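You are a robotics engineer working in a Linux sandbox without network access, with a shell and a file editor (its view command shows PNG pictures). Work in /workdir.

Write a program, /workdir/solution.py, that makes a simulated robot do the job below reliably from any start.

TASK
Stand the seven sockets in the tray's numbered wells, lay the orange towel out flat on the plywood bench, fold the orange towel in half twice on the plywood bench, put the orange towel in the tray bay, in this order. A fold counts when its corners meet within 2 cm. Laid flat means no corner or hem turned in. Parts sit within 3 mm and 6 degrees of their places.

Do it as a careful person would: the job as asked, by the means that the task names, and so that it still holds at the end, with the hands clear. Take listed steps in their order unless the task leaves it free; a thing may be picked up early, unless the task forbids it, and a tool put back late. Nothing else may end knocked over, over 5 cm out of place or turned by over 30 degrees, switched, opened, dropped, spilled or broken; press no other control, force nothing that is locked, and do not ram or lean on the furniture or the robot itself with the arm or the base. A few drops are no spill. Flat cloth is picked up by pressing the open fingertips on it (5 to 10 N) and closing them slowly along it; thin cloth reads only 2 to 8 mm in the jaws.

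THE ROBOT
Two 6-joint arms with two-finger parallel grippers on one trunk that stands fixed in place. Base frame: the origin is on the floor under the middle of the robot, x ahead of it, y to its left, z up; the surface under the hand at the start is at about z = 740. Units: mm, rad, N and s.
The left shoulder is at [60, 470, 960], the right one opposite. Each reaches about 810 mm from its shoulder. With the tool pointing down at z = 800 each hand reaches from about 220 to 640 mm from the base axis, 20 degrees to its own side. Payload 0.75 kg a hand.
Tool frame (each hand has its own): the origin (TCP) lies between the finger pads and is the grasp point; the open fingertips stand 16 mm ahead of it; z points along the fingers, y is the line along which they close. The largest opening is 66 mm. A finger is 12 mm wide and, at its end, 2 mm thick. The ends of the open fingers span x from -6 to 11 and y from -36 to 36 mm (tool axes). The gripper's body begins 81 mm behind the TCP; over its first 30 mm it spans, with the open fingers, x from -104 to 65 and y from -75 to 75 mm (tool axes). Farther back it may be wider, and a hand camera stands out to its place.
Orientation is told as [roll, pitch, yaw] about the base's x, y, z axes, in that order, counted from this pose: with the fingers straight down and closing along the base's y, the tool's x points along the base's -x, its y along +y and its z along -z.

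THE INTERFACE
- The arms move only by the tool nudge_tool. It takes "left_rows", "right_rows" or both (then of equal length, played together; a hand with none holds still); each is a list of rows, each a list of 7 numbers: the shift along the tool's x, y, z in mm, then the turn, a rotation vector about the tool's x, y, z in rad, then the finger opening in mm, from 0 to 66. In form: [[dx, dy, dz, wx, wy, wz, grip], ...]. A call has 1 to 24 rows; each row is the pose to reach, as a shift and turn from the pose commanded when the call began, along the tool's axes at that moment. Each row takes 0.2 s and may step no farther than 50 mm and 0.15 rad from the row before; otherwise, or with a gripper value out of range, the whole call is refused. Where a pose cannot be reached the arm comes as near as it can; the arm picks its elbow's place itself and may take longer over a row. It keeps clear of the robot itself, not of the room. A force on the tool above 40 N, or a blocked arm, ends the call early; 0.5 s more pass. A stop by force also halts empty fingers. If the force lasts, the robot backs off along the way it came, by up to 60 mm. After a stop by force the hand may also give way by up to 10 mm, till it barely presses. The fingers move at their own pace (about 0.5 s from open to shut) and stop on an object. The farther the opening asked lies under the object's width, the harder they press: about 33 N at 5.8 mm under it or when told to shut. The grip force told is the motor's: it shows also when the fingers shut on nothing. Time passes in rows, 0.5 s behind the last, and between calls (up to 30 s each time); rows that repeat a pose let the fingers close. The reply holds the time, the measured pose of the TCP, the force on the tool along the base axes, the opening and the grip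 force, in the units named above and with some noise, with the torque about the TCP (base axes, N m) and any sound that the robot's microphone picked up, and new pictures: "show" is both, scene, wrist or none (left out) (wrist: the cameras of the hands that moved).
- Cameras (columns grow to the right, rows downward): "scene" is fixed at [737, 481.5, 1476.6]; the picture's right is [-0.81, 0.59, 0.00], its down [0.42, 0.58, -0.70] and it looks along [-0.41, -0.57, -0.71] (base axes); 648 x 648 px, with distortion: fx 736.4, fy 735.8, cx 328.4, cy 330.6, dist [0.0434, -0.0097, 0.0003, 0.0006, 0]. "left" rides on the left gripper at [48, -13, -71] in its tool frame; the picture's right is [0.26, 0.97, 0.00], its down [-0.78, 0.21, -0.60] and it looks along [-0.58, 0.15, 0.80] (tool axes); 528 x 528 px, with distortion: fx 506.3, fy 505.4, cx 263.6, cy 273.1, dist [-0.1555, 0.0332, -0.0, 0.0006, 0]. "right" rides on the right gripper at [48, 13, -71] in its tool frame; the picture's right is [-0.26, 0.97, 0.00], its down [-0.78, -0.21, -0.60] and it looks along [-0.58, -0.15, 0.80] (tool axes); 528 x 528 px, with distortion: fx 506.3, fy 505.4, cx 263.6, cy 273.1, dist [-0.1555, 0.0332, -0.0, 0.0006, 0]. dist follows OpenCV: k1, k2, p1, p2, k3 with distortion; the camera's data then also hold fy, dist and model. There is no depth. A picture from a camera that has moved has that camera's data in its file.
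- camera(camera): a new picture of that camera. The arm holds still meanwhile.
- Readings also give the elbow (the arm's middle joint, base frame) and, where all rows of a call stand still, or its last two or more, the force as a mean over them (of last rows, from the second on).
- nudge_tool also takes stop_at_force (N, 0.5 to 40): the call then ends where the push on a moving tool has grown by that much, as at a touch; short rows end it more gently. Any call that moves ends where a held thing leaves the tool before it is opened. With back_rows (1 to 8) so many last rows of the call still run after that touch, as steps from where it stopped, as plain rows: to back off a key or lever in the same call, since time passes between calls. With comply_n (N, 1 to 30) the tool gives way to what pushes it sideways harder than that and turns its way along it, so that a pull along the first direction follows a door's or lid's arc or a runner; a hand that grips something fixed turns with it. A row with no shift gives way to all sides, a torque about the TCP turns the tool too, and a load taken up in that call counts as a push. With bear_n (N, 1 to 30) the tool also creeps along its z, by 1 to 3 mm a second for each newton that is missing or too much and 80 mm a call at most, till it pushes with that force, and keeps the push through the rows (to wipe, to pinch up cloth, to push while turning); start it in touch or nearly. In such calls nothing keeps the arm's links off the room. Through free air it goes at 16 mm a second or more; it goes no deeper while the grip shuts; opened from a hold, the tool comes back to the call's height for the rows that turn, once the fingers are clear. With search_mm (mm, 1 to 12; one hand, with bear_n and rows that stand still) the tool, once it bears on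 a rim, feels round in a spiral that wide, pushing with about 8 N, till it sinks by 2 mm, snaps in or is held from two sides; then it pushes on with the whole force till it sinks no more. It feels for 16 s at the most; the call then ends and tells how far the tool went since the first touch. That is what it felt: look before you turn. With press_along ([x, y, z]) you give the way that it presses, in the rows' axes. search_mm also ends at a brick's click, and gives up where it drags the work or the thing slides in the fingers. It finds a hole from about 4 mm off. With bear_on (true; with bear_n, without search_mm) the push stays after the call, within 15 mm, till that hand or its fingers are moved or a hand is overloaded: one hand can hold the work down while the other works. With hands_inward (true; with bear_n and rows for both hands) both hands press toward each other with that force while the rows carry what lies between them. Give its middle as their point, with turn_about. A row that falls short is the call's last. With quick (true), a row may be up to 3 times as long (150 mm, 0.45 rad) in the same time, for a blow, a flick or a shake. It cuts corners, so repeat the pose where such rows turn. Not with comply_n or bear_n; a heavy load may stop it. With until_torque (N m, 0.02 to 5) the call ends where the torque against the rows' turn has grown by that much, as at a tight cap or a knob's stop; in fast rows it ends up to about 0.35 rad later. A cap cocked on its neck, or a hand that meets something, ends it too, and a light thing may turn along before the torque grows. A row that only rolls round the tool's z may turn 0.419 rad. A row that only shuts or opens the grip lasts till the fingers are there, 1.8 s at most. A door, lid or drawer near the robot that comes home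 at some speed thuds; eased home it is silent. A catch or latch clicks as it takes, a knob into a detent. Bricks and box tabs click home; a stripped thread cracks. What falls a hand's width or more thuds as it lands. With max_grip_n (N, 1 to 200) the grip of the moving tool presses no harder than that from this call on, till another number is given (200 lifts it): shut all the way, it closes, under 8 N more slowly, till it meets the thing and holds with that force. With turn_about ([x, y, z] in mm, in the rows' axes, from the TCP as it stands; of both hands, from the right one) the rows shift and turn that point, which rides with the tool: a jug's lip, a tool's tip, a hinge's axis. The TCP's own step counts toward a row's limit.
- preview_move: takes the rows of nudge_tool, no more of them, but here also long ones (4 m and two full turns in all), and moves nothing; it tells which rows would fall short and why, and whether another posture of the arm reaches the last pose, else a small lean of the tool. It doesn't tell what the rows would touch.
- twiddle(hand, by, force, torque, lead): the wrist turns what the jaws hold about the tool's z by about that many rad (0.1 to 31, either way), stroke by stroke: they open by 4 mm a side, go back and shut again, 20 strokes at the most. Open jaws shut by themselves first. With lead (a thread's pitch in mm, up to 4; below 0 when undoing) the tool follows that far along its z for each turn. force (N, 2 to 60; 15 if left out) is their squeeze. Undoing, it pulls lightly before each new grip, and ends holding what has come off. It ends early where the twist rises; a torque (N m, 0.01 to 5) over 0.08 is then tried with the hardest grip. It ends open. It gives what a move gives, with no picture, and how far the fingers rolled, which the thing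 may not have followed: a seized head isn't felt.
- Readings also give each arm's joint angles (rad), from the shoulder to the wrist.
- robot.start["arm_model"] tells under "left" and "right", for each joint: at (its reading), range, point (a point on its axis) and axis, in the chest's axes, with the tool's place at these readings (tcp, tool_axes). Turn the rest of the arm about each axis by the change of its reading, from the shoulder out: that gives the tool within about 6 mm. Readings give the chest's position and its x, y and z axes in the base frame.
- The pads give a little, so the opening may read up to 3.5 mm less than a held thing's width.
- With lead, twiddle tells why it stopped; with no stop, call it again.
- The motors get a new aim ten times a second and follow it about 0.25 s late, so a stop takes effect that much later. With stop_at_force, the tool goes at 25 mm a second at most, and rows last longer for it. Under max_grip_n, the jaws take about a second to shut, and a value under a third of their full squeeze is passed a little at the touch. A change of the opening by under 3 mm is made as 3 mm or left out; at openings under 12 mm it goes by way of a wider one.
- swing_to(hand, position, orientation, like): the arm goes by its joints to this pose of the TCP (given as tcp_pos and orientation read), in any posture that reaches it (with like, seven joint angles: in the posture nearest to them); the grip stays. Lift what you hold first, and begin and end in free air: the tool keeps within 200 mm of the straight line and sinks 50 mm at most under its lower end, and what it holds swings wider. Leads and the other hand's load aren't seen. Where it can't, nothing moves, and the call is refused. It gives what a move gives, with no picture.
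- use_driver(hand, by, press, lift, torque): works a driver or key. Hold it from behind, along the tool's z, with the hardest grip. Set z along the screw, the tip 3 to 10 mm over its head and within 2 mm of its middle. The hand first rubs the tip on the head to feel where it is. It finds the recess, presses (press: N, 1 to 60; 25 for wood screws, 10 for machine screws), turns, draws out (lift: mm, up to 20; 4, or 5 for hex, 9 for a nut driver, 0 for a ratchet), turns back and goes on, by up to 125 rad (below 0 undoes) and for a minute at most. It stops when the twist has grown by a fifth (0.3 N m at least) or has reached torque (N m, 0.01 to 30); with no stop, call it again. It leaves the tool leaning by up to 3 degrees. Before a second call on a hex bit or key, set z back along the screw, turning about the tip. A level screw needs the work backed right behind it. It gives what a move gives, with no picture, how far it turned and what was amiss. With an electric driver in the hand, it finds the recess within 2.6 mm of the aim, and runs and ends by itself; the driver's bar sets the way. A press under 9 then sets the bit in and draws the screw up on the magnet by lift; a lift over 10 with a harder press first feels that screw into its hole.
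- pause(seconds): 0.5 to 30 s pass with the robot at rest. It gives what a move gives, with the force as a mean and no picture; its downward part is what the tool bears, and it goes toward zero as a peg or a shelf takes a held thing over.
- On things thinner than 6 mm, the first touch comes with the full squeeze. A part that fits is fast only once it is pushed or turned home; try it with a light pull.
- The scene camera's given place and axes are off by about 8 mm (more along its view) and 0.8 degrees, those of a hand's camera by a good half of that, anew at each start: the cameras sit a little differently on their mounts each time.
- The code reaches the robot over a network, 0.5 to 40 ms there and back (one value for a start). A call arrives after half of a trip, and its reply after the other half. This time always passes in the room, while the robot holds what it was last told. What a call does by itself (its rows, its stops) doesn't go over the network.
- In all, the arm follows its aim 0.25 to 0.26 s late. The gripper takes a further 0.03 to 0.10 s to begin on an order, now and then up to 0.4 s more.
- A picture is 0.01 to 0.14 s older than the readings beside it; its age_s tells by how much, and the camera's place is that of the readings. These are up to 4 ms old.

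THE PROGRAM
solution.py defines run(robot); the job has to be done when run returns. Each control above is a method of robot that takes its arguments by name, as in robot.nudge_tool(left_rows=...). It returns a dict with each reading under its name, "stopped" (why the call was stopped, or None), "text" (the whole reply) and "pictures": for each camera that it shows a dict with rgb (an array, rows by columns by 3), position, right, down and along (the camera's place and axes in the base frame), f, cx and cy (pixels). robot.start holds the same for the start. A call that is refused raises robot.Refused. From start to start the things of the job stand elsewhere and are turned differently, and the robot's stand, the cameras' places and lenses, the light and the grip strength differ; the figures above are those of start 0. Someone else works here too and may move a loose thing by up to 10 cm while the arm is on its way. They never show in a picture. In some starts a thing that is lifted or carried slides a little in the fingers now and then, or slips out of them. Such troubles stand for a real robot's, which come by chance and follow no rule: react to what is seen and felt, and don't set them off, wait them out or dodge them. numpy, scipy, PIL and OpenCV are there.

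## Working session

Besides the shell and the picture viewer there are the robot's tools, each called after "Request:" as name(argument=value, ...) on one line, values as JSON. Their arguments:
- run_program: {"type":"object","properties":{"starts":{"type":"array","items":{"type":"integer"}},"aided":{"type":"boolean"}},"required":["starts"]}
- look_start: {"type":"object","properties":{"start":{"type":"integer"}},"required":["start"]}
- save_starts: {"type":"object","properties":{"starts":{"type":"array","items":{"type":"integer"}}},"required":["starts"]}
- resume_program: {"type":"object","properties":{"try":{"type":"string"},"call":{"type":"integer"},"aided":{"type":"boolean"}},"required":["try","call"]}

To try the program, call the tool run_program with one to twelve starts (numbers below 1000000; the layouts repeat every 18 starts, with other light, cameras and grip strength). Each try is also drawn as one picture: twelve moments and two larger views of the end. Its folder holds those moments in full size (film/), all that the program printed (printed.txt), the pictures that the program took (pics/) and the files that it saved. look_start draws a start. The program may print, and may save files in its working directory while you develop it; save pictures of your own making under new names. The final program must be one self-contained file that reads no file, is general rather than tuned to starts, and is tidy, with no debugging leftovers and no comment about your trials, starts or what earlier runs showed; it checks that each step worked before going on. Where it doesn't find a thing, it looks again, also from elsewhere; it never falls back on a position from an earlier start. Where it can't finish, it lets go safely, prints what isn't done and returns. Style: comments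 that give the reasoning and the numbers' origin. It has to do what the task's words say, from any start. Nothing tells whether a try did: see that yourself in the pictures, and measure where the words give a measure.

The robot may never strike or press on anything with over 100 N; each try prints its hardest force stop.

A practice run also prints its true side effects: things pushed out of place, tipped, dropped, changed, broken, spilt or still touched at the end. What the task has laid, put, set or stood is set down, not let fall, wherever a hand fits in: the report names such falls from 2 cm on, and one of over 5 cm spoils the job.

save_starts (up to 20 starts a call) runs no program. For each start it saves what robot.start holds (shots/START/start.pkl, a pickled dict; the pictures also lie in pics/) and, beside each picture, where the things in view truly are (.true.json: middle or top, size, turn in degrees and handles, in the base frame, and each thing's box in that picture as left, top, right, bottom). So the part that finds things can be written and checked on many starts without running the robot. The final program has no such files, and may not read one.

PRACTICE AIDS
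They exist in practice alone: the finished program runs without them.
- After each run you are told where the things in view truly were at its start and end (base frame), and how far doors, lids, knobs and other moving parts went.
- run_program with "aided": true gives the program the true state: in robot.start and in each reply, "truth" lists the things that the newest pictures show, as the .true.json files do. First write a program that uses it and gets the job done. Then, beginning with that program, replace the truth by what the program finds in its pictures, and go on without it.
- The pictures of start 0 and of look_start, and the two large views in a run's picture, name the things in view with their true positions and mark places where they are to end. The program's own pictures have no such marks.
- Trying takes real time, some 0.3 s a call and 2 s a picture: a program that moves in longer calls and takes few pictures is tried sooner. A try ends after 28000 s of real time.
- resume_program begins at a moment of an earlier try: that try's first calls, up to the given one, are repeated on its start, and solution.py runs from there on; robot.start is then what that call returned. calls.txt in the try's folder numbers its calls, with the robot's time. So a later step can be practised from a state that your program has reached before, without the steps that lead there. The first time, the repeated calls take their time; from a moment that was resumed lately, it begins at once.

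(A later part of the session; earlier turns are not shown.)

View /tmp/o.png

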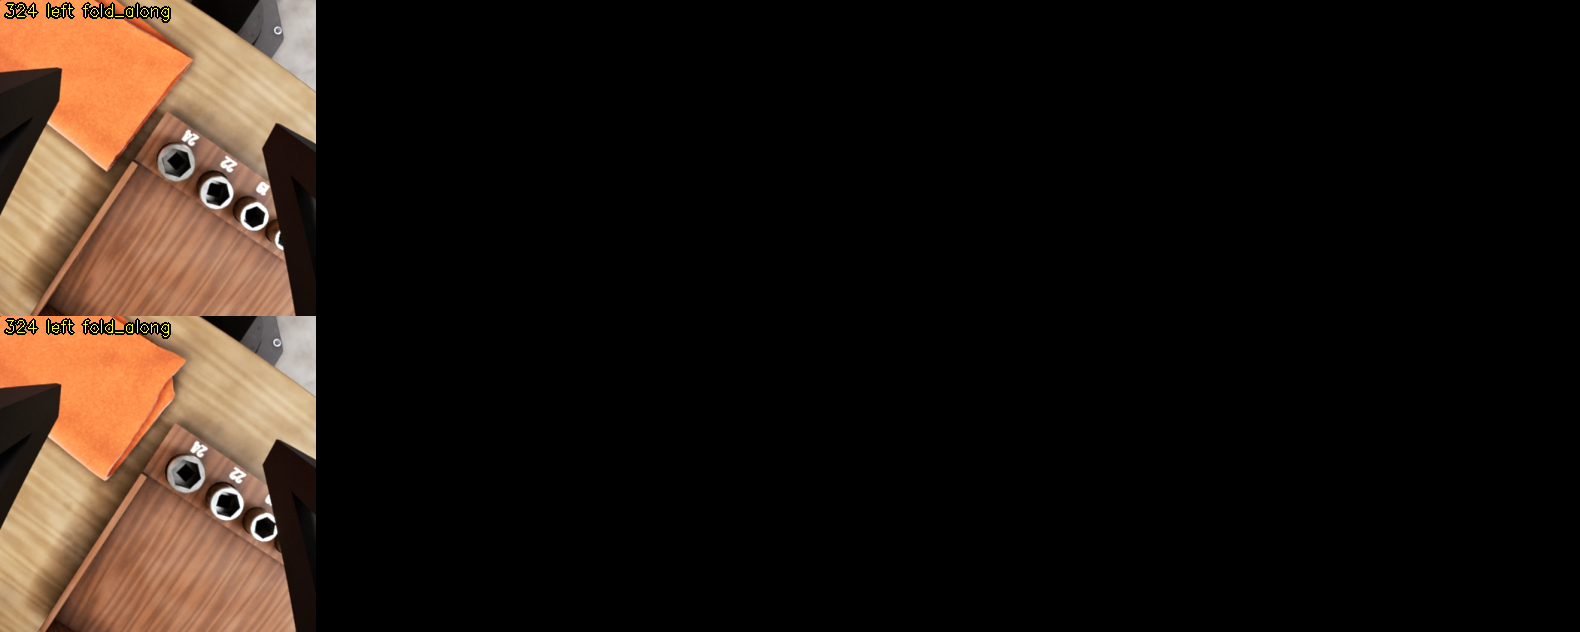

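```bash
cd /workdir; wc -l src/*.py dev/*.py; cat src/a_geometry.py src/b_arm.py
```

```text
   277 src/a_geometry.py
   250 src/b_arm.py
   188 src/c_tray.py
   130 src/d_cell.py
   386 src/e_sockets.py
   461 src/f_towel.py
    93 dev/base0.py
    17 dev/bp.py
    13 dev/bp2.py
    13 dev/c1.py
    85 dev/c2.py
    21 dev/c3.py
    33 dev/c4.py
    27 dev/c5.py
    18 dev/c6.py
     8 dev/c7.py
    25 dev/e1.py
    17 dev/e2.py
    23 dev/e3.py
    35 dev/e4.py
    22 dev/e5.py
    13 dev/e6.py
    11 dev/f1.py
    40 dev/f2.py
    11 dev/f3.py
    77 dev/harness.py
    25 dev/j1.py
    41 dev/lib.py
    14 dev/names.py
    18 dev/p1.py
    16 dev/plot.py
    15 dev/q.py
    10 dev/q2.py
    17 dev/q3.py
    12 dev/q4.py
    21 dev/s1.py
    18 dev/s2.py
    23 dev/s3.py
    13 dev/s4.py
    19 dev/sc.py
     3 dev/stack.py
    27 dev/t1.py
    19 dev/t2.py
    27 dev/t3.py
     4 dev/t4.py
    13 dev/t5.py
    36 dev/t6.py
    27 dev/t7.py
     5 dev/t8.py
    15 dev/t9.py
    53 dev/tw.py
     9 dev/v1.py
    10 dev/v2.py
     9 dev/v3.py
    40 dev/vis.py
  2853 total
import cv2
import numpy as np
from scipy import ndimage
from scipy.spatial.transform import Rotation

# ======================================================================================
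# Geometry and pictures
# ======================================================================================

BENCH = 740.0                       # height of the bench top; calibration takes up any offset
TIP = 16.0                          # the fingertips stand this far ahead of the TCP
OPEN = 66.0                         # largest opening of the fingers
UP = np.array([0.0, 0.0, 1.0])
FINGERS_DOWN = np.diag([-1.0, 1.0, -1.0])   # tool axes (columns) at roll = pitch = yaw = 0


class Stuck(Exception):
    """A step cannot be finished; the text says why."""


def norm(v):
    return float(np.linalg.norm(v))


def unit(v):
    return np.asarray(v, float) / max(norm(v), 1e-9)


def turn(vector):
    """Rotation matrix of a rotation vector."""
    return cv2.Rodrigues(np.array(vector, float))[0]


def turn_vector(matrix):
    return Rotation.from_matrix(matrix).as_rotvec()


def heading(angle):
    """Level unit vector at this angle from the base's x."""
    return np.array([np.cos(angle), np.sin(angle), 0.0])


def bearing(v):
    return float(np.arctan2(v[1], v[0]))


def wrap(angle, period=2 * np.pi):
    return (angle + period / 2) % period - period / 2


def at(xy, z):
    return np.array([xy[0], xy[1], z], float)


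def tool_axes(yaw, lean=0.0, towards=None):
    """Fingers down and turned by yaw, then leant so that they point towards a bearing.

    Leaning towards the yaw itself (the default) keeps the closing line level.
    """
    towards = yaw if towards is None else towards
    return turn(lean * heading(towards - np.pi / 2)) @ turn(yaw * UP) @ FINGERS_DOWN


def lean_and_yaw(axes):
    """The inverse of tool_axes: the lean as a rotation vector, and the yaw."""
    swing = np.cross(-UP, axes[:, 2])
    lean = unit(swing) * np.arctan2(norm(swing), -axes[2, 2])
    return lean, bearing((turn(-lean) @ axes @ FINGERS_DOWN)[:, 0])


def peaks(scores, apart, least=-np.inf):
    """Indices of a map's local maxima, the highest first."""
    found = np.argwhere((scores == ndimage.maximum_filter(scores, 2 * apart + 1)) & (scores > least))
    return sorted(map(tuple, found), key=lambda index: -scores[index])


class View:
    """A picture with its camera's place (pos), axes (rows: right, down, along) and lens."""

    def __init__(self, data):
        self.rgb = np.asarray(data["rgb"])
        self.pos = np.array(data["position"], float)
        self.axes = Rotation.from_matrix([data["right"], data["down"], data["along"]]).as_matrix()
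        self.focal = np.array([data["f"], data.get("fy", data["f"])], float)
        self.centre = np.array([data["cx"], data["cy"]], float)
        self.dist = np.array(data.get("dist", np.zeros(5)), float)
        self.free = np.ones(self.rgb.shape[:2], bool)   # False where the fingers hide the room
        self.edge_maps = {}

    def placed(self, pos, axes):
        other = object.__new__(View)
        other.__dict__.update(self.__dict__, pos=pos, axes=axes)
        return other

    def moved(self, step, pivot):
        """The camera turned by step[:3] about pivot and shifted by step[3:]."""
        spin = turn(step[:3])
        return self.placed(pivot + spin @ (self.pos - pivot) + step[3:], self.axes @ spin.T)

    def project(self, points):
        """Pixels of points; those behind the camera or far off its axis land far outside."""
        local = (np.asarray(points, float) - self.pos) @ self.axes.T
        depth = np.maximum(local[..., 2], 1e-3)
        x, y = local[..., 0] / depth, local[..., 1] / depth
        outside = x * x + y * y > 1.0
        x, y = np.where(outside, 0, x), np.where(outside, 0, y)
        k1, k2, p1, p2, k3 = self.dist
        r = x * x + y * y
        bulge = 1 + r * (k1 + r * (k2 + r * k3))
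        bent = np.stack([x * bulge + 2 * p1 * x * y + p2 * (r + 2 * x * x),
                         y * bulge + 2 * p2 * x * y + p1 * (r + 2 * y * y)], -1)
        return np.where(outside[..., None], -1e4, bent * self.focal + self.centre)

    def rays(self, pixels):
        bent = (np.reshape(pixels, (-1, 1, 2)) - self.centre) / self.focal
        flat = cv2.undistortPoints(bent.astype(float), np.eye(3), self.dist)[:, 0]
        return (np.c_[flat, np.ones(len(flat))] @ self.axes).reshape(np.shape(pixels)[:-1] + (3,))

    def hit(self, pixels, z):
        """Where the pixels' rays meet the level plane at height z."""
        rays = self.rays(pixels)
        return self.pos + rays * (z - self.pos[2]) / rays[..., 2:]

    def sees(self, pixels, margin=2):
        rows, columns = self.free.shape
        u, v = np.moveaxis(np.rint(pixels).astype(int), -1, 0)
        inside = (u >= margin) & (u < columns - margin) & (v >= margin) & (v < rows - margin)
        return inside & self.free[np.clip(v, 0, rows - 1), np.clip(u, 0, columns - 1)]

    def hide(self, points, margin=5):
        """Mark what lies behind a convex body, given by points on it, as not seen."""
        pixels = self.project(points).reshape(-1, 2)
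        pixels = pixels[pixels[:, 0] > -1e3].astype(np.int32)
        if len(pixels) > 2:
            body, hull = np.zeros(self.free.shape, np.uint8), cv2.convexHull(pixels)
            cv2.polylines(cv2.fillConvexPoly(body, hull, 1), [hull], True, 1, 2 * margin)
            self.free = self.free & (body == 0)

    def resample(self, points, image=None):
        """The picture (or a map of its size) at a grid of points, and which of them it shows."""
        pixels = self.project(points).astype(np.float32)
        image = self.rgb if image is None else image
        values = cv2.remap(image, pixels[..., 0], pixels[..., 1], cv2.INTER_LINEAR,
                           borderMode=cv2.BORDER_REPLICATE)
        return values, self.sees(pixels)

    def rectified(self, grid, z):
        """The picture as a map of the level plane at height z; it has no camera."""
        flat = self.placed(None, None)
        (flat.rgb, flat.free), flat.edge_maps = self.resample(grid.points(z)), {}
        return flat

    def grey(self):
        grey = cv2.GaussianBlur(self.rgb.astype(np.float32) @ np.float32([0.45, 0.35, 0.2]), (0, 0), 0.7)
        return grey / max(float(np.median(grey[self.free])), 20.0)

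    def redness(self, blur=1.0):
        """Hue between yellow (0) and red (1): about 0.4 for plywood, 0.65 for tray and towel."""
        r, g, b = cv2.split(cv2.GaussianBlur(self.rgb.astype(np.float32), (0, 0), blur))
        return np.clip((r - g) / np.maximum(r - b, 0.15 * r + 4), 0, 1)

    def orange(self, tray):
        """0 on plywood and about 1 on the towel, by the ratio of red to green."""
        levels = cv2.GaussianBlur(self.rgb.astype(np.float32), (0, 0), 0.8) + 6
        light = levels / (1 - levels / 285)     # undoes the cameras' roll-off in bright places
        ratio = np.log(light[..., 0] / light[..., 1])
        warm = ratio[self.free & (ratio > 0.25)]
        wood = min(np.percentile(warm, 30), 0.7) if warm.size else 0.5
        beside = self.placed(self.pos, self.axes)
        beside.hide(tray.corners(), 3)          # the tray's wood is half way to orange
        return ((ratio - wood) / 1.1 - 0.35 * (self.free & ~beside.free)).astype(np.float32)

    def edges(self, blur):
        """Each pixel's edge as a complex number: strength (0 to 1) and its normal's angle doubled."""
        if blur not in self.edge_maps:
            r, g, b = cv2.split(cv2.GaussianBlur(np.log(self.rgb + np.float32(20)), (0, 0), blur))
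            slopes = [cv2.Sobel(c, -1, 1, 0) + 1j * cv2.Sobel(c, -1, 0, 1) for c in ((r + g + b) / 3, r - b)]
            doubled = (slopes[0] ** 2 + 2 * slopes[1] ** 2) * (blur / 8) ** 2
            strength = np.sqrt(np.abs(doubled)) + 1e-6
            self.edge_maps[blur] = doubled / (strength * (strength + 0.03))
        return self.edge_maps[blur]

    def agreement(self, points, ahead, blur):
        """How well rows of model edges (from points to ahead) lie on the picture's: -1 to 1."""
        pixels, edges = self.project(points), self.edges(blur)
        normal = (self.project(ahead) - pixels) @ [1j, -1]
        u, v = np.moveaxis(pixels.astype(np.float32), -1, 0)
        found = cv2.remap(np.dstack([edges.real, edges.imag]).astype(np.float32), u, v, cv2.INTER_LINEAR) @ [1, 1j]
        return ((found * normal.conj() ** 2).real / (np.abs(normal) ** 2 + 1e-9) * self.sees(pixels)).mean(-1)


class Grid:
    """A rectangle of the bench, sampled so that map[i, j] lies at low + step * (i, j)."""

    def __init__(self, low, high, step):
        self.low, self.step = np.array(low[:2], float), step
        self.shape = tuple(int(n) for n in np.ceil((np.array(high[:2]) - self.low) / step) + 1)

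    def points(self, z):
        xy = self.place(np.stack(np.indices(self.shape), -1))
        return np.dstack([xy, np.full(self.shape, float(z))])

    def place(self, index):
        return self.low + self.step * np.asarray(index, float)

    def index(self, points):
        return (np.asarray(points)[..., :2] - self.low) / self.step

    def read(self, values, points, outside=0.0):
        index = np.moveaxis(np.atleast_2d(self.index(points)), -1, 0)
        found = ndimage.map_coordinates(np.asarray(values, np.float32), index, order=1, cval=outside)
        return found.reshape(np.shape(points)[:-1])


class Outline:
    """Sample points of a model's edges, each with the edge's direction and a way across it."""

    def __init__(self):
        self.points, self.along, self.across = np.zeros((3, 0, 3))

    def add(self, points, along, across):
        self.points = np.vstack([self.points, points])
        self.along = np.vstack([self.along, np.broadcast_to(along, np.shape(points))])
        self.across = np.vstack([self.across, np.broadcast_to(across, np.shape(points))])

    def line(self, a, b, across, count, trim=0.08):
        part = np.linspace(trim, 1 - trim, count)[:, None]
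        self.add((1 - part) * a + part * b, unit(np.subtract(b, a)), across)

    def circle(self, centre, radius, count, axes=np.eye(3)):
        angle = np.arange(count) * 2 * np.pi / count
        out = np.c_[np.cos(angle), np.sin(angle), 0 * angle] @ axes.T
        self.add(centre + radius * out, np.cross(axes[:, 2], out), out)

    def seek(self, view, image, reach, rising=True):
        """Look across each point, up to reach pixels either way, for the image's edge.

        With rising, only edges count at which the image grows in the direction across.
        Returns the edges' pixels, their normals and their strength (0 where there is none).
        """
        pixels = view.project(self.points)
        tangent = view.project(self.points + 0.3 * self.along) - pixels
        normal = tangent[:, ::-1] * [1, -1] / (np.linalg.norm(tangent, axis=1)[:, None] + 1e-9)
        side = ((view.project(self.points + 0.3 * self.across) - pixels) * normal).sum(1)
        normal *= np.sign(side)[:, None]
        offsets = np.arange(-reach - 1.5, reach + 1.6, 0.5)
        probes = pixels[:, None] + offsets[:, None] * normal[:, None]
        slide = normal[:, None, ::-1] * [1, -1]     # averaging along the edge quietens the grain
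        profile = sum(ndimage.map_coordinates(image, np.moveaxis(probes + k * slide, -1, 0)[::-1], order=1)
                      for k in (-1, 0, 1)) / 3
        slope = profile[:, 4:] - profile[:, :-4]
        slope = slope if rising else np.abs(slope)
        rows, peak = np.arange(len(slope)), slope[:, 1:-1].argmax(1) + 1
        before, top, after = slope[rows, peak - 1], slope[rows, peak], slope[rows, peak + 1]
        fine = np.clip(0.5 * (before - after) / (before - 2 * top + after - 1e-9), -1, 1)
        offset = offsets[peak + 2] + 0.5 * fine
        found = view.sees(probes[:, 0]) & view.sees(probes[:, -1]) & (top >= before) & (top >= after)
        return pixels + offset[:, None] * normal, normal, np.where(found, np.maximum(top, 0), 0)


def robust_fit(misses, start, spread, width):
    """Improve parameters so that misses(parameters), in pixels, vanish.

    Misses well beyond width count as outliers; spread is how far from zero each parameter is
    expected. Returns the parameters, the misses left and the data's information matrix.
    """
    first = misses(start)
    slopes = np.array([(misses(start + 1e-2 * step) - first) / 1e-2 for step in np.diag(spread)]).T
    left = first
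    for stage in (2.0, 1.5, 1.2, 1.0, 1.0):
        weight = 1 / (1 + (left / (width * stage)) ** 2) ** 2
        information = slopes.T @ (slopes * weight[:, None])
        step = -np.linalg.solve(information + np.eye(len(start)), slopes.T @ (first * weight) + start / spread)
        left = first + slopes @ step
    return start + step * spread, left, information / np.outer(spread, spread)


# ======================================================================================
# The arms
# ======================================================================================

# Tool axes (columns) in the frame of the last link, whose x runs along the fingers.
LINK_TO_TOOL = np.array([[0.0, 0, 1], [0, 1, 0], [-1, 0, 0]])
X_AXIS, Y_AXIS = np.eye(3)[:2]
ROW_MM, ROW_RAD, ROWS = 46.0, 0.135, 24     # a little under nudge_tool's limits

# What lies between the readings and the truth, with the spread to be expected of each.
# Shoulder and elbow are nearly true; the degrees that the tool is off come from the wrist.
JOINTS, TOOL_SHIFT, BASE_SHIFT, CAMERA_TURN = slice(0, 6), slice(6, 9), slice(9, 12), slice(12, 15)
ERROR_SPREAD = np.r_[[0.01] * 3, [0.04] * 3, [5.0] * 3, 3.0, 3.0, 6.0, [0.007] * 3]


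def finger_points(opening):
    """Points on the two fingers, which taper to their tips (tool axes; measured in pictures)."""
    return np.array([[(x * (5.4 + 0.19 * s), side * (opening / 2 + y * (2.5 + 0.45 * s)), TIP - s)
                      for s in range(0, 71, 5) for x in (-1, 0, 1) for y in (0, 0.5, 1)] for side in (-1, 1)])


class Arm:
    """One arm's kinematics, calibration and last command.

    Poses are (position, axes) of the TCP. A read pose is one as the motors tell it; all
    other poses are true ones, in the frame that the calibration shares between the cameras.
    """

    def __init__(self, name, start):
        self.name = name
        self.side = 1 if name == "left" else -1
        model = start["arm_model"][name]
        shoulder, elbow, wrist = (np.array(model["point"][j]) for j in (1, 3, 5))
        self.shoulder = np.array(start["chest position"]) + shoulder @ np.array(start["chest axes"])
        self.upper, self.fore, self.hand = norm(elbow - shoulder), norm(wrist - elbow), norm(model["tcp"] - wrist)
        self.errors = np.zeros(len(ERROR_SPREAD))
        self.note(start)
        self.command = self.read
        self.grip = OPEN
        # The camera's given mount, and its place as the fingertips in its pictures tell it.
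        view = View(start["pictures"][name])
        self.mount_pos = self.read[1].T @ (view.pos - self.read[0])
        self.mount_axes = view.axes @ self.read[1]
        self.camera_pos = self.mount_pos.copy()

    def note(self, reply):
        def field(key):
            return reply[f"{self.name}_{key}"]
        axes = Rotation.from_euler("xyz", field("orientation")).as_matrix() @ FINGERS_DOWN
        self.read = (np.array(field("tcp_pos"), float), axes)
        self.gap = float(field("finger_gap"))
        self.force = np.array(field("ft_force"), float)

    def angles(self, pos, axes):
        """Swing, rise of upper arm and forearm, and the wrist's roll, bend and spin."""
        wrist = pos - self.hand * axes[:, 2] - self.shoulder
        span = min(norm(wrist), self.upper + self.fore - 0.01)
        rise = np.arctan2(wrist[2], norm(wrist[:2]))

        def corner(near, far):
            return np.arccos(np.clip((near ** 2 + span ** 2 - far ** 2) / (2 * near * span), -1, 1))
        swing, fore = bearing(wrist), rise - corner(self.fore, self.upper)
        m = (turn(swing * UP) @ turn(-fore * Y_AXIS)).T @ axes @ LINK_TO_TOOL.T
        return np.array([swing, rise + corner(self.upper, self.fore), fore, np.arctan2(m[1, 0], -m[2, 0]),
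                         np.arccos(np.clip(m[0, 0], -1, 1)), np.arctan2(m[0, 1], m[0, 2])])

    def forward(self, angles):
        swing, upper, fore, roll, bend, spin = angles
        out = self.upper * np.cos(upper) + self.fore * np.cos(fore)
        wrist = out * heading(swing) + (self.upper * np.sin(upper) + self.fore * np.sin(fore)) * UP
        axes = (turn(swing * UP) @ turn(-fore * Y_AXIS) @ turn(roll * X_AXIS) @ turn(bend * Y_AXIS)
                @ turn(spin * X_AXIS) @ LINK_TO_TOOL)
        return self.shoulder + wrist + self.hand * axes[:, 2], axes

    def true_pose(self, read, errors=None):
        errors = self.errors if errors is None else errors
        pos, axes = self.forward(self.angles(*read) + errors[JOINTS])
        return pos + axes @ errors[TOOL_SHIFT] + errors[BASE_SHIFT], axes

    def read_pose(self, pos, axes):
        pos = pos - axes @ self.errors[TOOL_SHIFT] - self.errors[BASE_SHIFT]
        return self.forward(self.angles(pos, axes) - self.errors[JOINTS])

    @property
    def pose(self):
        """Where the tool is."""
        return self.true_pose(self.read)

    @property
    def goal(self):
        """Where the tool is told to be; the soft joints stop some millimetres off it."""
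        return self.true_pose(self.command)

    @property
    def tip(self):
        pos, axes = self.pose
        return pos + TIP * axes[:, 2]

    def calibrated(self, view, errors=None):
        """A picture of this hand's camera, with the camera at its true place."""
        errors = self.errors if errors is None else errors
        axes = view.axes.T @ self.mount_axes
        pos, axes = self.true_pose((view.pos - axes @ self.mount_pos, axes), errors)
        return view.placed(pos + axes @ self.camera_pos, self.mount_axes @ turn(errors[CAMERA_TURN]) @ axes.T)

    def hide_fingers(self, view, opening):
        on_hand = view.placed(self.camera_pos, self.mount_axes)
        for finger in finger_points(opening):
            on_hand.hide(finger, 6)
        view.free = on_hand.free
        return view

    def outward(self, point):
        """Bearing of a point as seen from the shoulder."""
        return bearing(at(point, 0) - self.shoulder)

    def reaches(self, pos, axes, slack=20.0):
        """True if the pose leaves the elbow some slack and the wrist clear of its limits.

        The upper arm stays 0.154 rad over the level at least. The wrist bends by 2.2 rad and
        spins by 3.05 rad at most; nearly straight, its two rolls would swing wildly.
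        """
        span = norm(pos - axes @ (self.errors[TOOL_SHIFT] + self.hand * UP) - self.errors[BASE_SHIFT] - self.shoulder)
        if not 200 < span < self.upper + self.fore - slack:
            return False
        _, upper, _, roll, bend, spin = self.angles(pos, axes)
        return upper > 0.16 + 0.0015 * slack and abs(roll) < 1.3 and 0.25 < bend < 2.05 and abs(spin) < 2.85

    def holding_pose(self, tip, yaw, towards=None, least=0.0, most=1.4, slack=20.0):
        """The most upright pose that brings the fingertips to a point, or None."""
        for lean in np.arange(least, most + 1e-6, 0.02):
            axes = tool_axes(yaw, lean, towards)
            if self.reaches(tip - TIP * axes[:, 2], axes, slack):
                return tip - TIP * axes[:, 2], axes
        return None

    def glide(self, start, end, step=ROW_MM, count=None):
        """Poses along a straight line; the spin keeps within the wrist's range on the way."""
        (lean_a, yaw_a), (lean_b, yaw_b) = lean_and_yaw(start[1]), lean_and_yaw(end[1])
        out_a, out_b = self.outward(start[0]), self.outward(end[0])
        yaw_a, yaw_b = out_a + wrap(yaw_a - out_a), out_b + wrap(yaw_b - out_b)
        sweep = np.hypot(norm(lean_b - lean_a), 1.15 * (yaw_b - yaw_a))
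        count = count or max(1, int(np.ceil(max(norm(end[0] - start[0]) / step, sweep / (0.9 * ROW_RAD)))))
        return [(start[0] + k * (end[0] - start[0]),
                 turn(lean_a + k * (lean_b - lean_a)) @ turn((yaw_a + k * (yaw_b - yaw_a)) * UP) @ FINGERS_DOWN)
                for k in np.arange(1, count + 1) / count]


class Hands:
    """Moves the two arms to true poses and takes calibrated pictures."""

    def __init__(self, robot):
        self.robot = robot
        self.left, self.right = Arm("left", robot.start), Arm("right", robot.start)
        self.arms = (self.left, self.right)
        self.scene_place = None     # the scene camera's true place and axes, once known

    def other(self, arm):
        return self.right if arm is self.left else self.left

    def note(self, reply):
        for arm in self.arms:
            arm.note(reply)
        return reply

    def play(self, paths, grips=None, **options):
        """Run the arms through lists of poses, together. Returns why it stopped, or None.

        grips gives an arm's new opening, as one number or as one for each pose.
        """
        count = max(len(path) for path in paths.values())
        plans = {}
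        for arm, path in paths.items():
            grip = np.broadcast_to((grips or {}).get(arm, arm.grip), len(path))
            plan = [(arm.read_pose(*pose), float(np.clip(g, 0, OPEN))) for pose, g in zip(path, grip)]
            plans[arm] = plan + plan[-1:] * (count - len(plan))
        plans = self.within_limits(plans)
        for first in range(0, len(next(iter(plans.values()))), ROWS):
            rows = {}
            for arm, plan in plans.items():
                pos, axes = arm.command
                rows[arm.name + "_rows"] = [
                    [*map(float, axes.T @ (p - pos)), *map(float, turn_vector(axes.T @ a)), grip]
                    for (p, a), grip in plan[first:first + ROWS]]
                arm.command, arm.grip = plan[first:first + ROWS][-1]
            reply = self.note(self.robot.nudge_tool(**rows, **options))
            dbg_move(self, plans, reply, options)  #DBG
            stopped = reply["stopped"] or ("out of reach" in reply["text"] and "out of reach")
            if stopped or "bear_n" in options:
                for arm in plans:       # the robot has shifted the command to where the tool is
                    arm.command = arm.read
            if stopped:
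                return stopped
        return None

    @staticmethod
    def within_limits(plans):
        """Cut rows that are too long into equal parts, alike for both arms."""
        last = {arm: arm.command for arm in plans}
        out = {arm: [] for arm in plans}
        for rows in zip(*plans.values()):
            steps = {arm: (pose[0] - last[arm][0], turn_vector(pose[1] @ last[arm][1].T))
                     for arm, (pose, _) in zip(plans, rows)}
            parts = 1 + int(max(max(norm(shift) / 49.5, norm(spin) / 0.148) for shift, spin in steps.values()))
            for arm, (pose, grip) in zip(plans, rows):
                shift, spin = steps[arm]
                out[arm] += [((last[arm][0] + k * shift, turn(k * spin) @ last[arm][1]), grip)
                             for k in np.arange(1, parts + 1) / parts]
                last[arm] = pose
        return out

    def move(self, arm, *poses, grip=None, step=ROW_MM, **options):
        """Move one arm in straight lines through the poses, and let it come to rest."""
        path = [arm.goal]
        for pose in poses:
            path += arm.glide(path[-1], pose, step)
        return self.play({arm: path[1:] + path[-1:]}, None if grip is None else {arm: grip}, **options)

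    def creep(self, arm, pose, way, stops, **options):
        """Come to a pose along a direction, halting at these distances before it.

        Friction leaves the joints behind their command by much the same amount as long as they
        keep their direction, so each step adds the lag that the last one left.
        """
        for distance in stops:
            (pos, axes), (goal_pos, goal_axes) = arm.pose, arm.goal
            self.move(arm, (pose[0] - distance * way + goal_pos - pos, goal_axes @ axes.T @ pose[1]), step=20, **options)
        return arm.pose[0] - pose[0]

    def shift(self, arm, offset, **options):
        pos, axes = arm.goal
        return self.move(arm, (pos + offset, axes), **options)

    def set_grip(self, arm, grip, rows=1, **options):
        return self.play({arm: [arm.goal] * rows}, {arm: grip}, **options)

    def wait(self, seconds):
        self.note(self.robot.pause(seconds=seconds))

    def picture(self, camera):
        return View(self.robot.camera(camera=camera)["pictures"][camera])

    def look(self, arm):
        return arm.hide_fingers(arm.calibrated(self.picture(arm.name)), arm.gap)

    def look_scene(self):
        view = self.picture("scene")
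        return view.placed(*self.scene_place) if self.scene_place else view
```

```bash
cd /workdir; cat src/c_tray.py src/d_cell.py
```

```text
# ======================================================================================
# The tray, and calibration on it
# ======================================================================================

# The tray, measured in pictures. Its frame lies on the bench under its middle, with x from
# the row of wells to the bay and y towards the smallest well.
SIZES = (11, 13, 15, 17, 19, 22, 24)
TRAY_HALF = np.array([135.0, 145.0])
TRAY_WALL_TOP, TRAY_ROW_TOP, TRAY_FLOOR, TRAY_WALL = 40.0, 22.2, 8.0, 8.0
TRAY_ROW_END, WELL_X, LABEL_X = -77.0, -99.0, -126.0
WELL_Y = dict(zip(SIZES, (120.7, 89.55, 55.5, 18.5, -21.5, -64.65, -111.25)))
WELL_RADIUS = dict(zip(SIZES, (8.8, 10.1, 11.6, 13.1, 14.6, 16.3, 18.0)))


class Tray:
    """Where the tray stands."""

    def __init__(self, x, y, yaw):
        self.pos, self.yaw, self.axes = np.array([x, y, BENCH]), yaw, turn(yaw * UP)

    def place(self, *local):
        return self.pos + self.axes @ np.array(local, float)

    def local(self, points):
        return (np.asarray(points) - self.pos) @ self.axes

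    def well(self, size):
        return self.place(WELL_X, WELL_Y[size], TRAY_ROW_TOP)

    def distance(self, points):
        """How far points lie outside the tray, seen from above (below 0: inside)."""
        over = np.abs((np.asarray(points)[..., :2] - self.pos[:2]) @ self.axes[:2, :2]) - TRAY_HALF
        return np.linalg.norm(np.maximum(over, 0), axis=-1) + np.minimum(over.max(-1), 0)

    def corners(self):
        return np.array([self.place(x * TRAY_HALF[0], y * TRAY_HALF[1], z * (TRAY_WALL_TOP if x > 0 else TRAY_ROW_TOP))
                         for x in (-1, 1) for y in (-1, 1) for z in (0, 1)]
                        + [self.place(TRAY_ROW_END, y * TRAY_HALF[1], TRAY_WALL_TOP) for y in (-1, 1)])

    def rims(self, sizes, count=24):
        outline = Outline()
        for size in sizes:
            outline.circle(self.well(size), WELL_RADIUS[size], count)
        return outline

    def silhouette(self, eye):
        """The tray's edges against the bench: a side's foot if the side shows, else its top."""
        (x, y), eye, outline = TRAY_HALF, self.local(eye), Outline()
        sides = [((-x, -y), (-x, y), (1, 0), TRAY_ROW_TOP, 30), ((x, -y), (x, y), (-1, 0), TRAY_WALL_TOP, 30)]
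        for s in (-1, 1):
            sides += [((-x, s * y), (TRAY_ROW_END - 10, s * y), (0, -s), TRAY_ROW_TOP, 6),
                      ((TRAY_ROW_END, s * y), (x, s * y), (0, -s), TRAY_WALL_TOP, 22)]
        for a, b, inward, top, count in sides:
            z = 0.0 if (eye[:2] - a) @ inward < 0 else top
            outline.line(self.place(*a, z), self.place(*b, z), self.axes @ at(inward, 0), count, 0.04)
        return outline


def match_row(view, near, reach, yaws, scales=(1.0,), filled=()):
    """Search a rectified picture for the dark wells and the white numbers beside them.

    Returns the three best matches, each as its score, the tray and the scale it appears at:
    the row also resembles itself when shifted by one well.
    """
    grid = Grid(near[:2] - reach - 162, near[:2] + reach + 162, 1.5)
    grey, seen = view.resample(grid.points(BENCH + TRAY_ROW_TOP), np.log(view.grey() + 0.15))
    seen = seen.astype(np.float32)
    grey = seen * (grey - cv2.GaussianBlur(grey * seen, (0, 0), 9) / (cv2.GaussianBlur(seen, (0, 0), 9) + 1e-3))
    grey = np.clip(grey, -0.6, 0.6)
    half = int(160 / grid.step)
    trials, scores = [(yaw, scale) for yaw in yaws for scale in scales], []
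    for yaw, scale in trials:
        pattern = np.zeros((2 * half + 1, 2 * half + 1), np.float32)
        for size in SIZES:
            radius = WELL_RADIUS[size]
            spots = [] if size in filled else [(WELL_X, radius + 5, 0.7), (WELL_X, radius, -1.0)]
            for x, spot, value in spots + [(LABEL_X, 10, -0.5), (LABEL_X, 6, 1.5)]:
                i, j, _ = 16 * (half + turn(yaw * UP) @ [x - WELL_X, WELL_Y[size], 0] * scale / grid.step)
                cv2.circle(pattern, (int(j), int(i)), int(16 * spot * scale / grid.step), value, -1, cv2.LINE_8, 4)
        scores.append(cv2.matchTemplate(grey, pattern, cv2.TM_CCORR) / np.abs(pattern).sum())
    best, which, matches = np.max(scores, 0), np.argmax(scores, 0), []
    for index in peaks(best, int(18 / grid.step))[:3]:
        yaw, scale = trials[which[index]]
        middle = grid.place(np.add(index, half)) - WELL_X * heading(yaw)[:2]
        matches.append((float(best[index]), Tray(*middle, yaw), scale))
    return matches


def fit_to_tray(view, tray, reaches, spread, wells=SIZES):
    """Move the camera until the tray's edges fall on those in its picture.

    spread is how far the camera may be off, as a turn about the row's middle and a shift.
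    Returns the view, the information on these six and the number of edge points that agree.
    """
    grey, redness, pivot = view.grey(), view.redness(), tray.well(17)
    rims, step = tray.rims(wells), np.zeros(6)
    for reach in reaches:
        current = view.moved(step, pivot)
        sides = tray.silhouette(current.pos)
        found = [rims.seek(current, grey, reach), sides.seek(current, redness, reach)]
        good = np.r_[found[0][2] > 0.08, found[1][2] > 0.04]
        points = np.vstack([rims.points, sides.points])[good]
        pixels, normals = (np.vstack([f[k] for f in found])[good] for k in (0, 1))
        # Edges of hue are softer than the wells' rims and lean towards their darker side.
        trust = np.r_[np.ones(len(rims.points)), np.full(len(sides.points), 0.6)][good]

        def misses(s):
            return ((view.moved(s, pivot).project(points) - pixels) * normals).sum(1) * trust
        step, left, information = robust_fit(misses, step, np.asarray(spread, float), max(reach / 2.5, 1.0))
    return view.moved(step, pivot), information, int((np.abs(left) < 1.0).sum())


def snap_to_tray(view, tray):
    """fit_to_tray for a camera whose place is known only within some degrees."""
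    yaws, here = tray.yaw + np.radians(np.arange(-10, 10.1, 1.25)), tray.place(WELL_X, 0, TRAY_ROW_TOP)
    fits = []
    for _, seen, scale in match_row(view, here, 65, yaws, (0.96, 1.0, 1.04)):
        back = turn((tray.yaw - seen.yaw) * UP)
        guess = view.placed(here + back @ (view.pos - seen.place(WELL_X, 0, TRAY_ROW_TOP)) / scale, view.axes @ back.T)
        fits.append(fit_to_tray(guess, tray, (14, 10, 7, 5, 3, 2), [0.06] * 3 + [8.0] * 3))
    return max(fits, key=lambda fit: fit[2])


def fit_fingertips(arm, views, opening):
    """Find the camera's place on the hand from the fingers; False if they do not show.

    The black fingers are what stays put while warm-coloured wood passes behind them.
    """
    warmth = cv2.GaussianBlur(np.mean([v.rgb for v in views], 0).astype(np.float32) @ np.float32([1, 0, -0.8]), (0, 0), 1.0)
    dark, light = np.percentile(warmth, [5, 55])
    image = np.clip((warmth - dark) / (0.7 * (light - dark)), 0, 1)
    outline = Outline()
    for s in (-1, 1):
        near, far = np.array([5.2, s * opening / 2, TIP]), np.array([-5.2, s * opening / 2, TIP])
        outline.line(near, far, UP, 12, 0.15)
        outline.line(far, far + [-5.5, 0, -30], -X_AXIS, 12, 0.15)
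        outline.line(near, near + [0, s * 10.8, -10], UP, 10, 0.15)
    view = views[0].placed(arm.mount_pos, arm.mount_axes)
    shifts = 2.0 * (np.indices((23, 23, 23)).reshape(3, -1).T - 11)
    (outer, seen), (inner, _) = (view.resample(outline.points + k * outline.across - shifts[:, None], image) for k in (2, -2))
    shift = shifts[np.argmax(((outer - inner) * seen).mean(1) - 2e-4 * (shifts ** 2).sum(1))]
    for reach in (14, 10, 7, 5, 3):
        pixels, normals, strength = outline.seek(view.placed(arm.mount_pos + shift, view.axes), image, reach)
        good = strength > 0.15

        def misses(s):
            return ((view.project(outline.points - s) - pixels) * normals).sum(1)[good]
        shift, left, _ = robust_fit(misses, shift, np.full(3, 8.0), max(reach / 1.5, 3.0))
    arm.camera_pos = arm.mount_pos + shift
    dbg("fingers", arm.name, shift, (np.abs(left) < 3).sum(), np.median(np.abs(left)))  #DBG
    return (np.abs(left) < 3).sum() >= 42      # more than one finger's worth of the 68 points


def solve_calibration(arms, tray, sightings):
    """Fit both arms' errors and the tray's place to the cameras' places as the tray tells them.

    A sighting is (arm, view as read, view fitted to the tray, information of that fit).
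    Returns the tray, and by how many standard deviations each sighting disagrees.
    """
    count, pivot = len(ERROR_SPREAD), tray.well(17)
    # No constant errors explain a picture better than this: 0.05 degrees and 0.25 mm.
    floor = np.diag(np.repeat([1e-3, 0.25], 3) ** 2)
    prior = np.r_[np.ones(2 * count), 1e-3, 1e-3, 0.1]

    def miss(x, arm, read, fitted):
        model = arm.calibrated(read, x[:-3] * ERROR_SPREAD)
        model = model.moved(np.r_[0, 0, -x[-1] / 100, 0, 0, 0], tray.pos + at(x[-3:-1], 0))
        spin = fitted.axes.T @ model.axes
        return np.r_[turn_vector(spin), fitted.pos - pivot - spin @ (model.pos - at(x[-3:-1], 0) - pivot)]
    x = np.r_[np.concatenate([arm.errors / ERROR_SPREAD for arm in arms]), 0, 0, 0]
    for widths in ((1000, 100, 30, 10), (10, 6, 4, 4)):
        misses, slopes = np.zeros((len(sightings), 6)), np.zeros((len(sightings), 6, len(x)))
        for k, (arm, read, fitted, information) in enumerate(sightings):
            own = np.r_[count * arms.index(arm) + np.arange(count), -3, -2, -1]
            weight = np.linalg.cholesky(np.linalg.inv(np.linalg.inv(information / 4 + 1e-6 * np.eye(6)) + floor)).T
            misses[k] = weight @ miss(x[own], arm, read, fitted)
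            for index, step in zip(own, 0.01 * np.eye(len(own))):
                slopes[k, :, index] = (weight @ miss(x[own] + step, arm, read, fitted) - misses[k]) / 0.01
        left = misses
        for width in widths:        # a bad fit must not sway the rest
            weighted = slopes / (1 + (left ** 2).sum(1) / width ** 2)[:, None, None]
            step = -np.linalg.solve(np.einsum("kij,kil", weighted, slopes) + np.diag(prior),
                                    np.einsum("kij,ki", weighted, misses) + prior * x)
            left = misses + slopes @ step
        x = x + step
    for k, arm in enumerate(arms):
        arm.errors = x[count * k:count * (k + 1)] * ERROR_SPREAD
    return Tray(*(tray.pos[:2] + x[-3:-1]), tray.yaw + x[-1] / 100), np.linalg.norm(left, axis=1)
# The robot's own stand reaches over the bench's near edge up to here (seen in pictures).
STAND_FRONT, STAND_TOP = 185.0, 835.0


class Cell(Hands):
    """The calibrated robot at its bench."""

    def __init__(self, robot):
        super().__init__(robot)
        self.tray = None

    def park(self, *arms):
        """Swing hands up and out to their own side, clear of the work and the cameras."""
        paths = {}
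        for arm in arms:
            pos, axes = arm.goal
            rest = (at(arm.shoulder + [270, -70 * arm.side, 0], BENCH + 290), tool_axes(-0.3 * arm.side, 0.25))
            if norm(pos - rest[0]) > 30:
                high = (at(pos, max(pos[2], BENCH + 150)), axes)
                paths[arm] = (arm.glide(arm.goal, high) if pos[2] < BENCH + 145 else []) + arm.glide(high, rest)
        if paths:
            self.play(paths, {arm: OPEN for arm in paths})

    def viewpoint(self, arm, target, distance, axes):
        """The pose with these axes from which the camera sees the target clear of the fingers."""
        sight = unit(axes @ arm.mount_axes.T @ [0, -0.12, 1])
        pos = target - distance * sight - axes @ arm.camera_pos
        # 110 mm over the bench clears all that stands on it, a heap of cloth included.
        clear = pos[2] > BENCH + 110 + TIP and pos[0] > 210
        return (pos, axes) if clear and arm.reaches(pos, axes) else None

    def overhead(self, arm, target, distance, yaws=None):
        """The reachable pose that looks most steeply down on the target, or None."""
        out, best = arm.outward(target), (np.inf, None)
        now = wrap(lean_and_yaw(arm.goal[1])[1] - out)
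        spins = np.arange(-2.7, 2.71, 0.3) if yaws is None else wrap(np.asarray(yaws) - out)
        for spin in spins:
            leans = [(0, 0)] + [(a, b) for a in (0.2, 0.4, 0.55, 0.7) for b in np.arange(12) * np.pi / 6]
            for lean, towards in leans:
                axes = tool_axes(out + spin, lean, out + towards)
                steep = -unit(axes @ arm.mount_axes.T @ [0, -0.12, 1])[2]
                cost = np.arccos(min(steep, 1.0)) + 0.06 * abs(spin - now)
                if cost < best[0]:
                    pose = self.viewpoint(arm, target, distance, axes)
                    best = (cost, pose) if pose else best
        return best[1]

    def travel(self, arm, pose, **options):
        """Go to a pose by a way that passes over all that stands on the bench."""
        (pos, axes), high = arm.goal, BENCH + 115
        corners = [(at(pos, high), axes)] * bool(pos[2] < high) + [(at(pose[0], high), pose[1])] * bool(pose[0][2] < high)
        return self.move(arm, *corners, pose, pose, **options)

    def look_down(self, target, distance):
        """Bring the nearer hand's camera over a point. Returns that arm, or None."""
        for arm in sorted(self.arms, key=lambda arm: norm(arm.shoulder - target)):
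            pose = self.overhead(arm, target, distance)
            if pose:
                self.park(self.other(arm))
                self.travel(arm, pose, grip=OPEN)
                return arm
        return None

    def clearance(self, pose, opening, sockets, cloth=()):
        """How far the hand in this pose keeps from bench, tray, robot's stand, sockets and cloth."""
        body = [(x, y, z) for x in (-104, -20, 65) for y in (-75, -38, 0, 38, 75) for z in (-81, -111)] + [(75, 0, -55)]
        points = pose[0] + np.vstack([*finger_points(opening), body]) @ pose[1].T
        local = self.tray.local(points)
        # Heights are held better than places, so they count threefold.
        wall = (local[:, 0] > 110) | ((np.abs(local[:, 1]) > TRAY_HALF[1] - TRAY_WALL - 4) & (local[:, 0] > TRAY_ROW_END - 4))
        top = np.where(wall, TRAY_WALL_TOP, np.where(local[:, 0] < TRAY_ROW_END + 4, TRAY_ROW_TOP - 3, TRAY_FLOOR))
        gaps = [np.maximum(self.tray.distance(points), 3 * (local[:, 2] - top)), 3 * local[:, 2],
                np.maximum(points[:, 0] - STAND_FRONT, points[:, 2] - STAND_TOP)]
        gaps += [socket.distance(points) for socket in sockets]
        if len(cloth):      # cloth gives way, so it only has to stay out from between the fingers
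            cloth = (np.array(cloth) - pose[0]) @ pose[1]
            gaps.append(4 + 0.4 * np.maximum(np.maximum(np.abs(cloth[:, 0]) - 8, np.abs(cloth[:, 1]) - opening / 2), 0))
        return min(gap.min() for gap in gaps)

    def find_tray(self):
        """Find the tray in the scene picture, and correct that camera's place by it."""
        view = self.picture("scene")
        score, tray, _ = match_row(view, np.array([420.0, 100, 0]), 350, np.radians(np.arange(-30, 31, 2.0)))[0]
        dbg("tray", score, tray.pos, tray.yaw)  #DBG
        if score < 0.15:
            raise Stuck("the tray is not to be seen")
        return tray, view

    def tour(self, arm, tray, opening):
        """Pictures of the tray from postures in which each wrist joint shows its offset."""
        views = []
        for spin, lean, towards in ((0, 0, 0), (0.7, 0.45, -2.0), (1.4, 0.3, 0), (2.4, 0.55, 0), (0.3, 0.3, 0.5),
                                    (-0.7, 0.45, 2.0), (-1.4, 0.35, -0.5), (-2.3, 0.55, 0.2), (0, 0.3, np.pi)):
            poses = (self.viewpoint(arm, target, distance, tool_axes(out + spin * arm.side, lean, out + towards * arm.side))
                     for along in (0, 50, 100) for distance in (270, 330, 400)
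                     for target in [tray.place(-70, along * arm.side, 20)] for out in [arm.outward(target)])
            pose = next((pose for pose in poses if pose), None)
            if pose:
                self.travel(arm, pose, grip=opening)
                views.append(self.picture(arm.name))
        self.park(arm)
        return views

    def calibrate(self):
        """Look at the tray from several postures of each arm and solve for the arms' errors."""
        self.park(*self.arms)
        tray, scene = self.find_tray()
        pictures = []
        for arm in self.arms:
            for opening in (OPEN, 40.0):    # wide open, a finger may lie outside the picture
                views = self.tour(arm, tray, opening)
                if fit_fingertips(arm, views, opening):
                    break
            else:
                raise Stuck(f"the {arm.name} camera does not show its fingers")
            pictures += [(arm, arm.hide_fingers(view, opening)) for view in views]
        fits = [snap_to_tray(arm.calibrated(view), tray) for arm, view in pictures]
        for _ in range(3):
            sightings = [(arm, view, *fit[:2]) for (arm, view), fit in zip(pictures, fits) if fit[2] > 80]
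            tray, misses = solve_calibration(self.arms, tray, sightings)
            fits = [fit_to_tray(arm.calibrated(view), tray, (6, 4, 3, 2), [0.01] * 3 + [3.0] * 3) for arm, view in pictures]
        self.tray = tray
        dbg("calibrated", self.tray.pos, self.tray.yaw, misses, [s[0].name[0] for s in sightings])  #DBG
        for arm in self.arms: dbg(arm.name, np.degrees(arm.errors[:6]), arm.errors[6:12], np.degrees(arm.errors[12:]))  #DBG
        _, seen, _ = match_row(scene, self.tray.well(17), 60, self.tray.yaw + np.radians(np.arange(-3, 3.1, 0.5)))[0]
        scene = scene.moved(np.r_[0, 0, self.tray.yaw - seen.yaw, self.tray.well(17) - seen.well(17)], seen.well(17))
        scene, _, agree = fit_to_tray(scene, self.tray, (5, 3, 2), [0.01] * 3 + [8.0] * 3)
        self.scene_place = (scene.pos, scene.axes)
```

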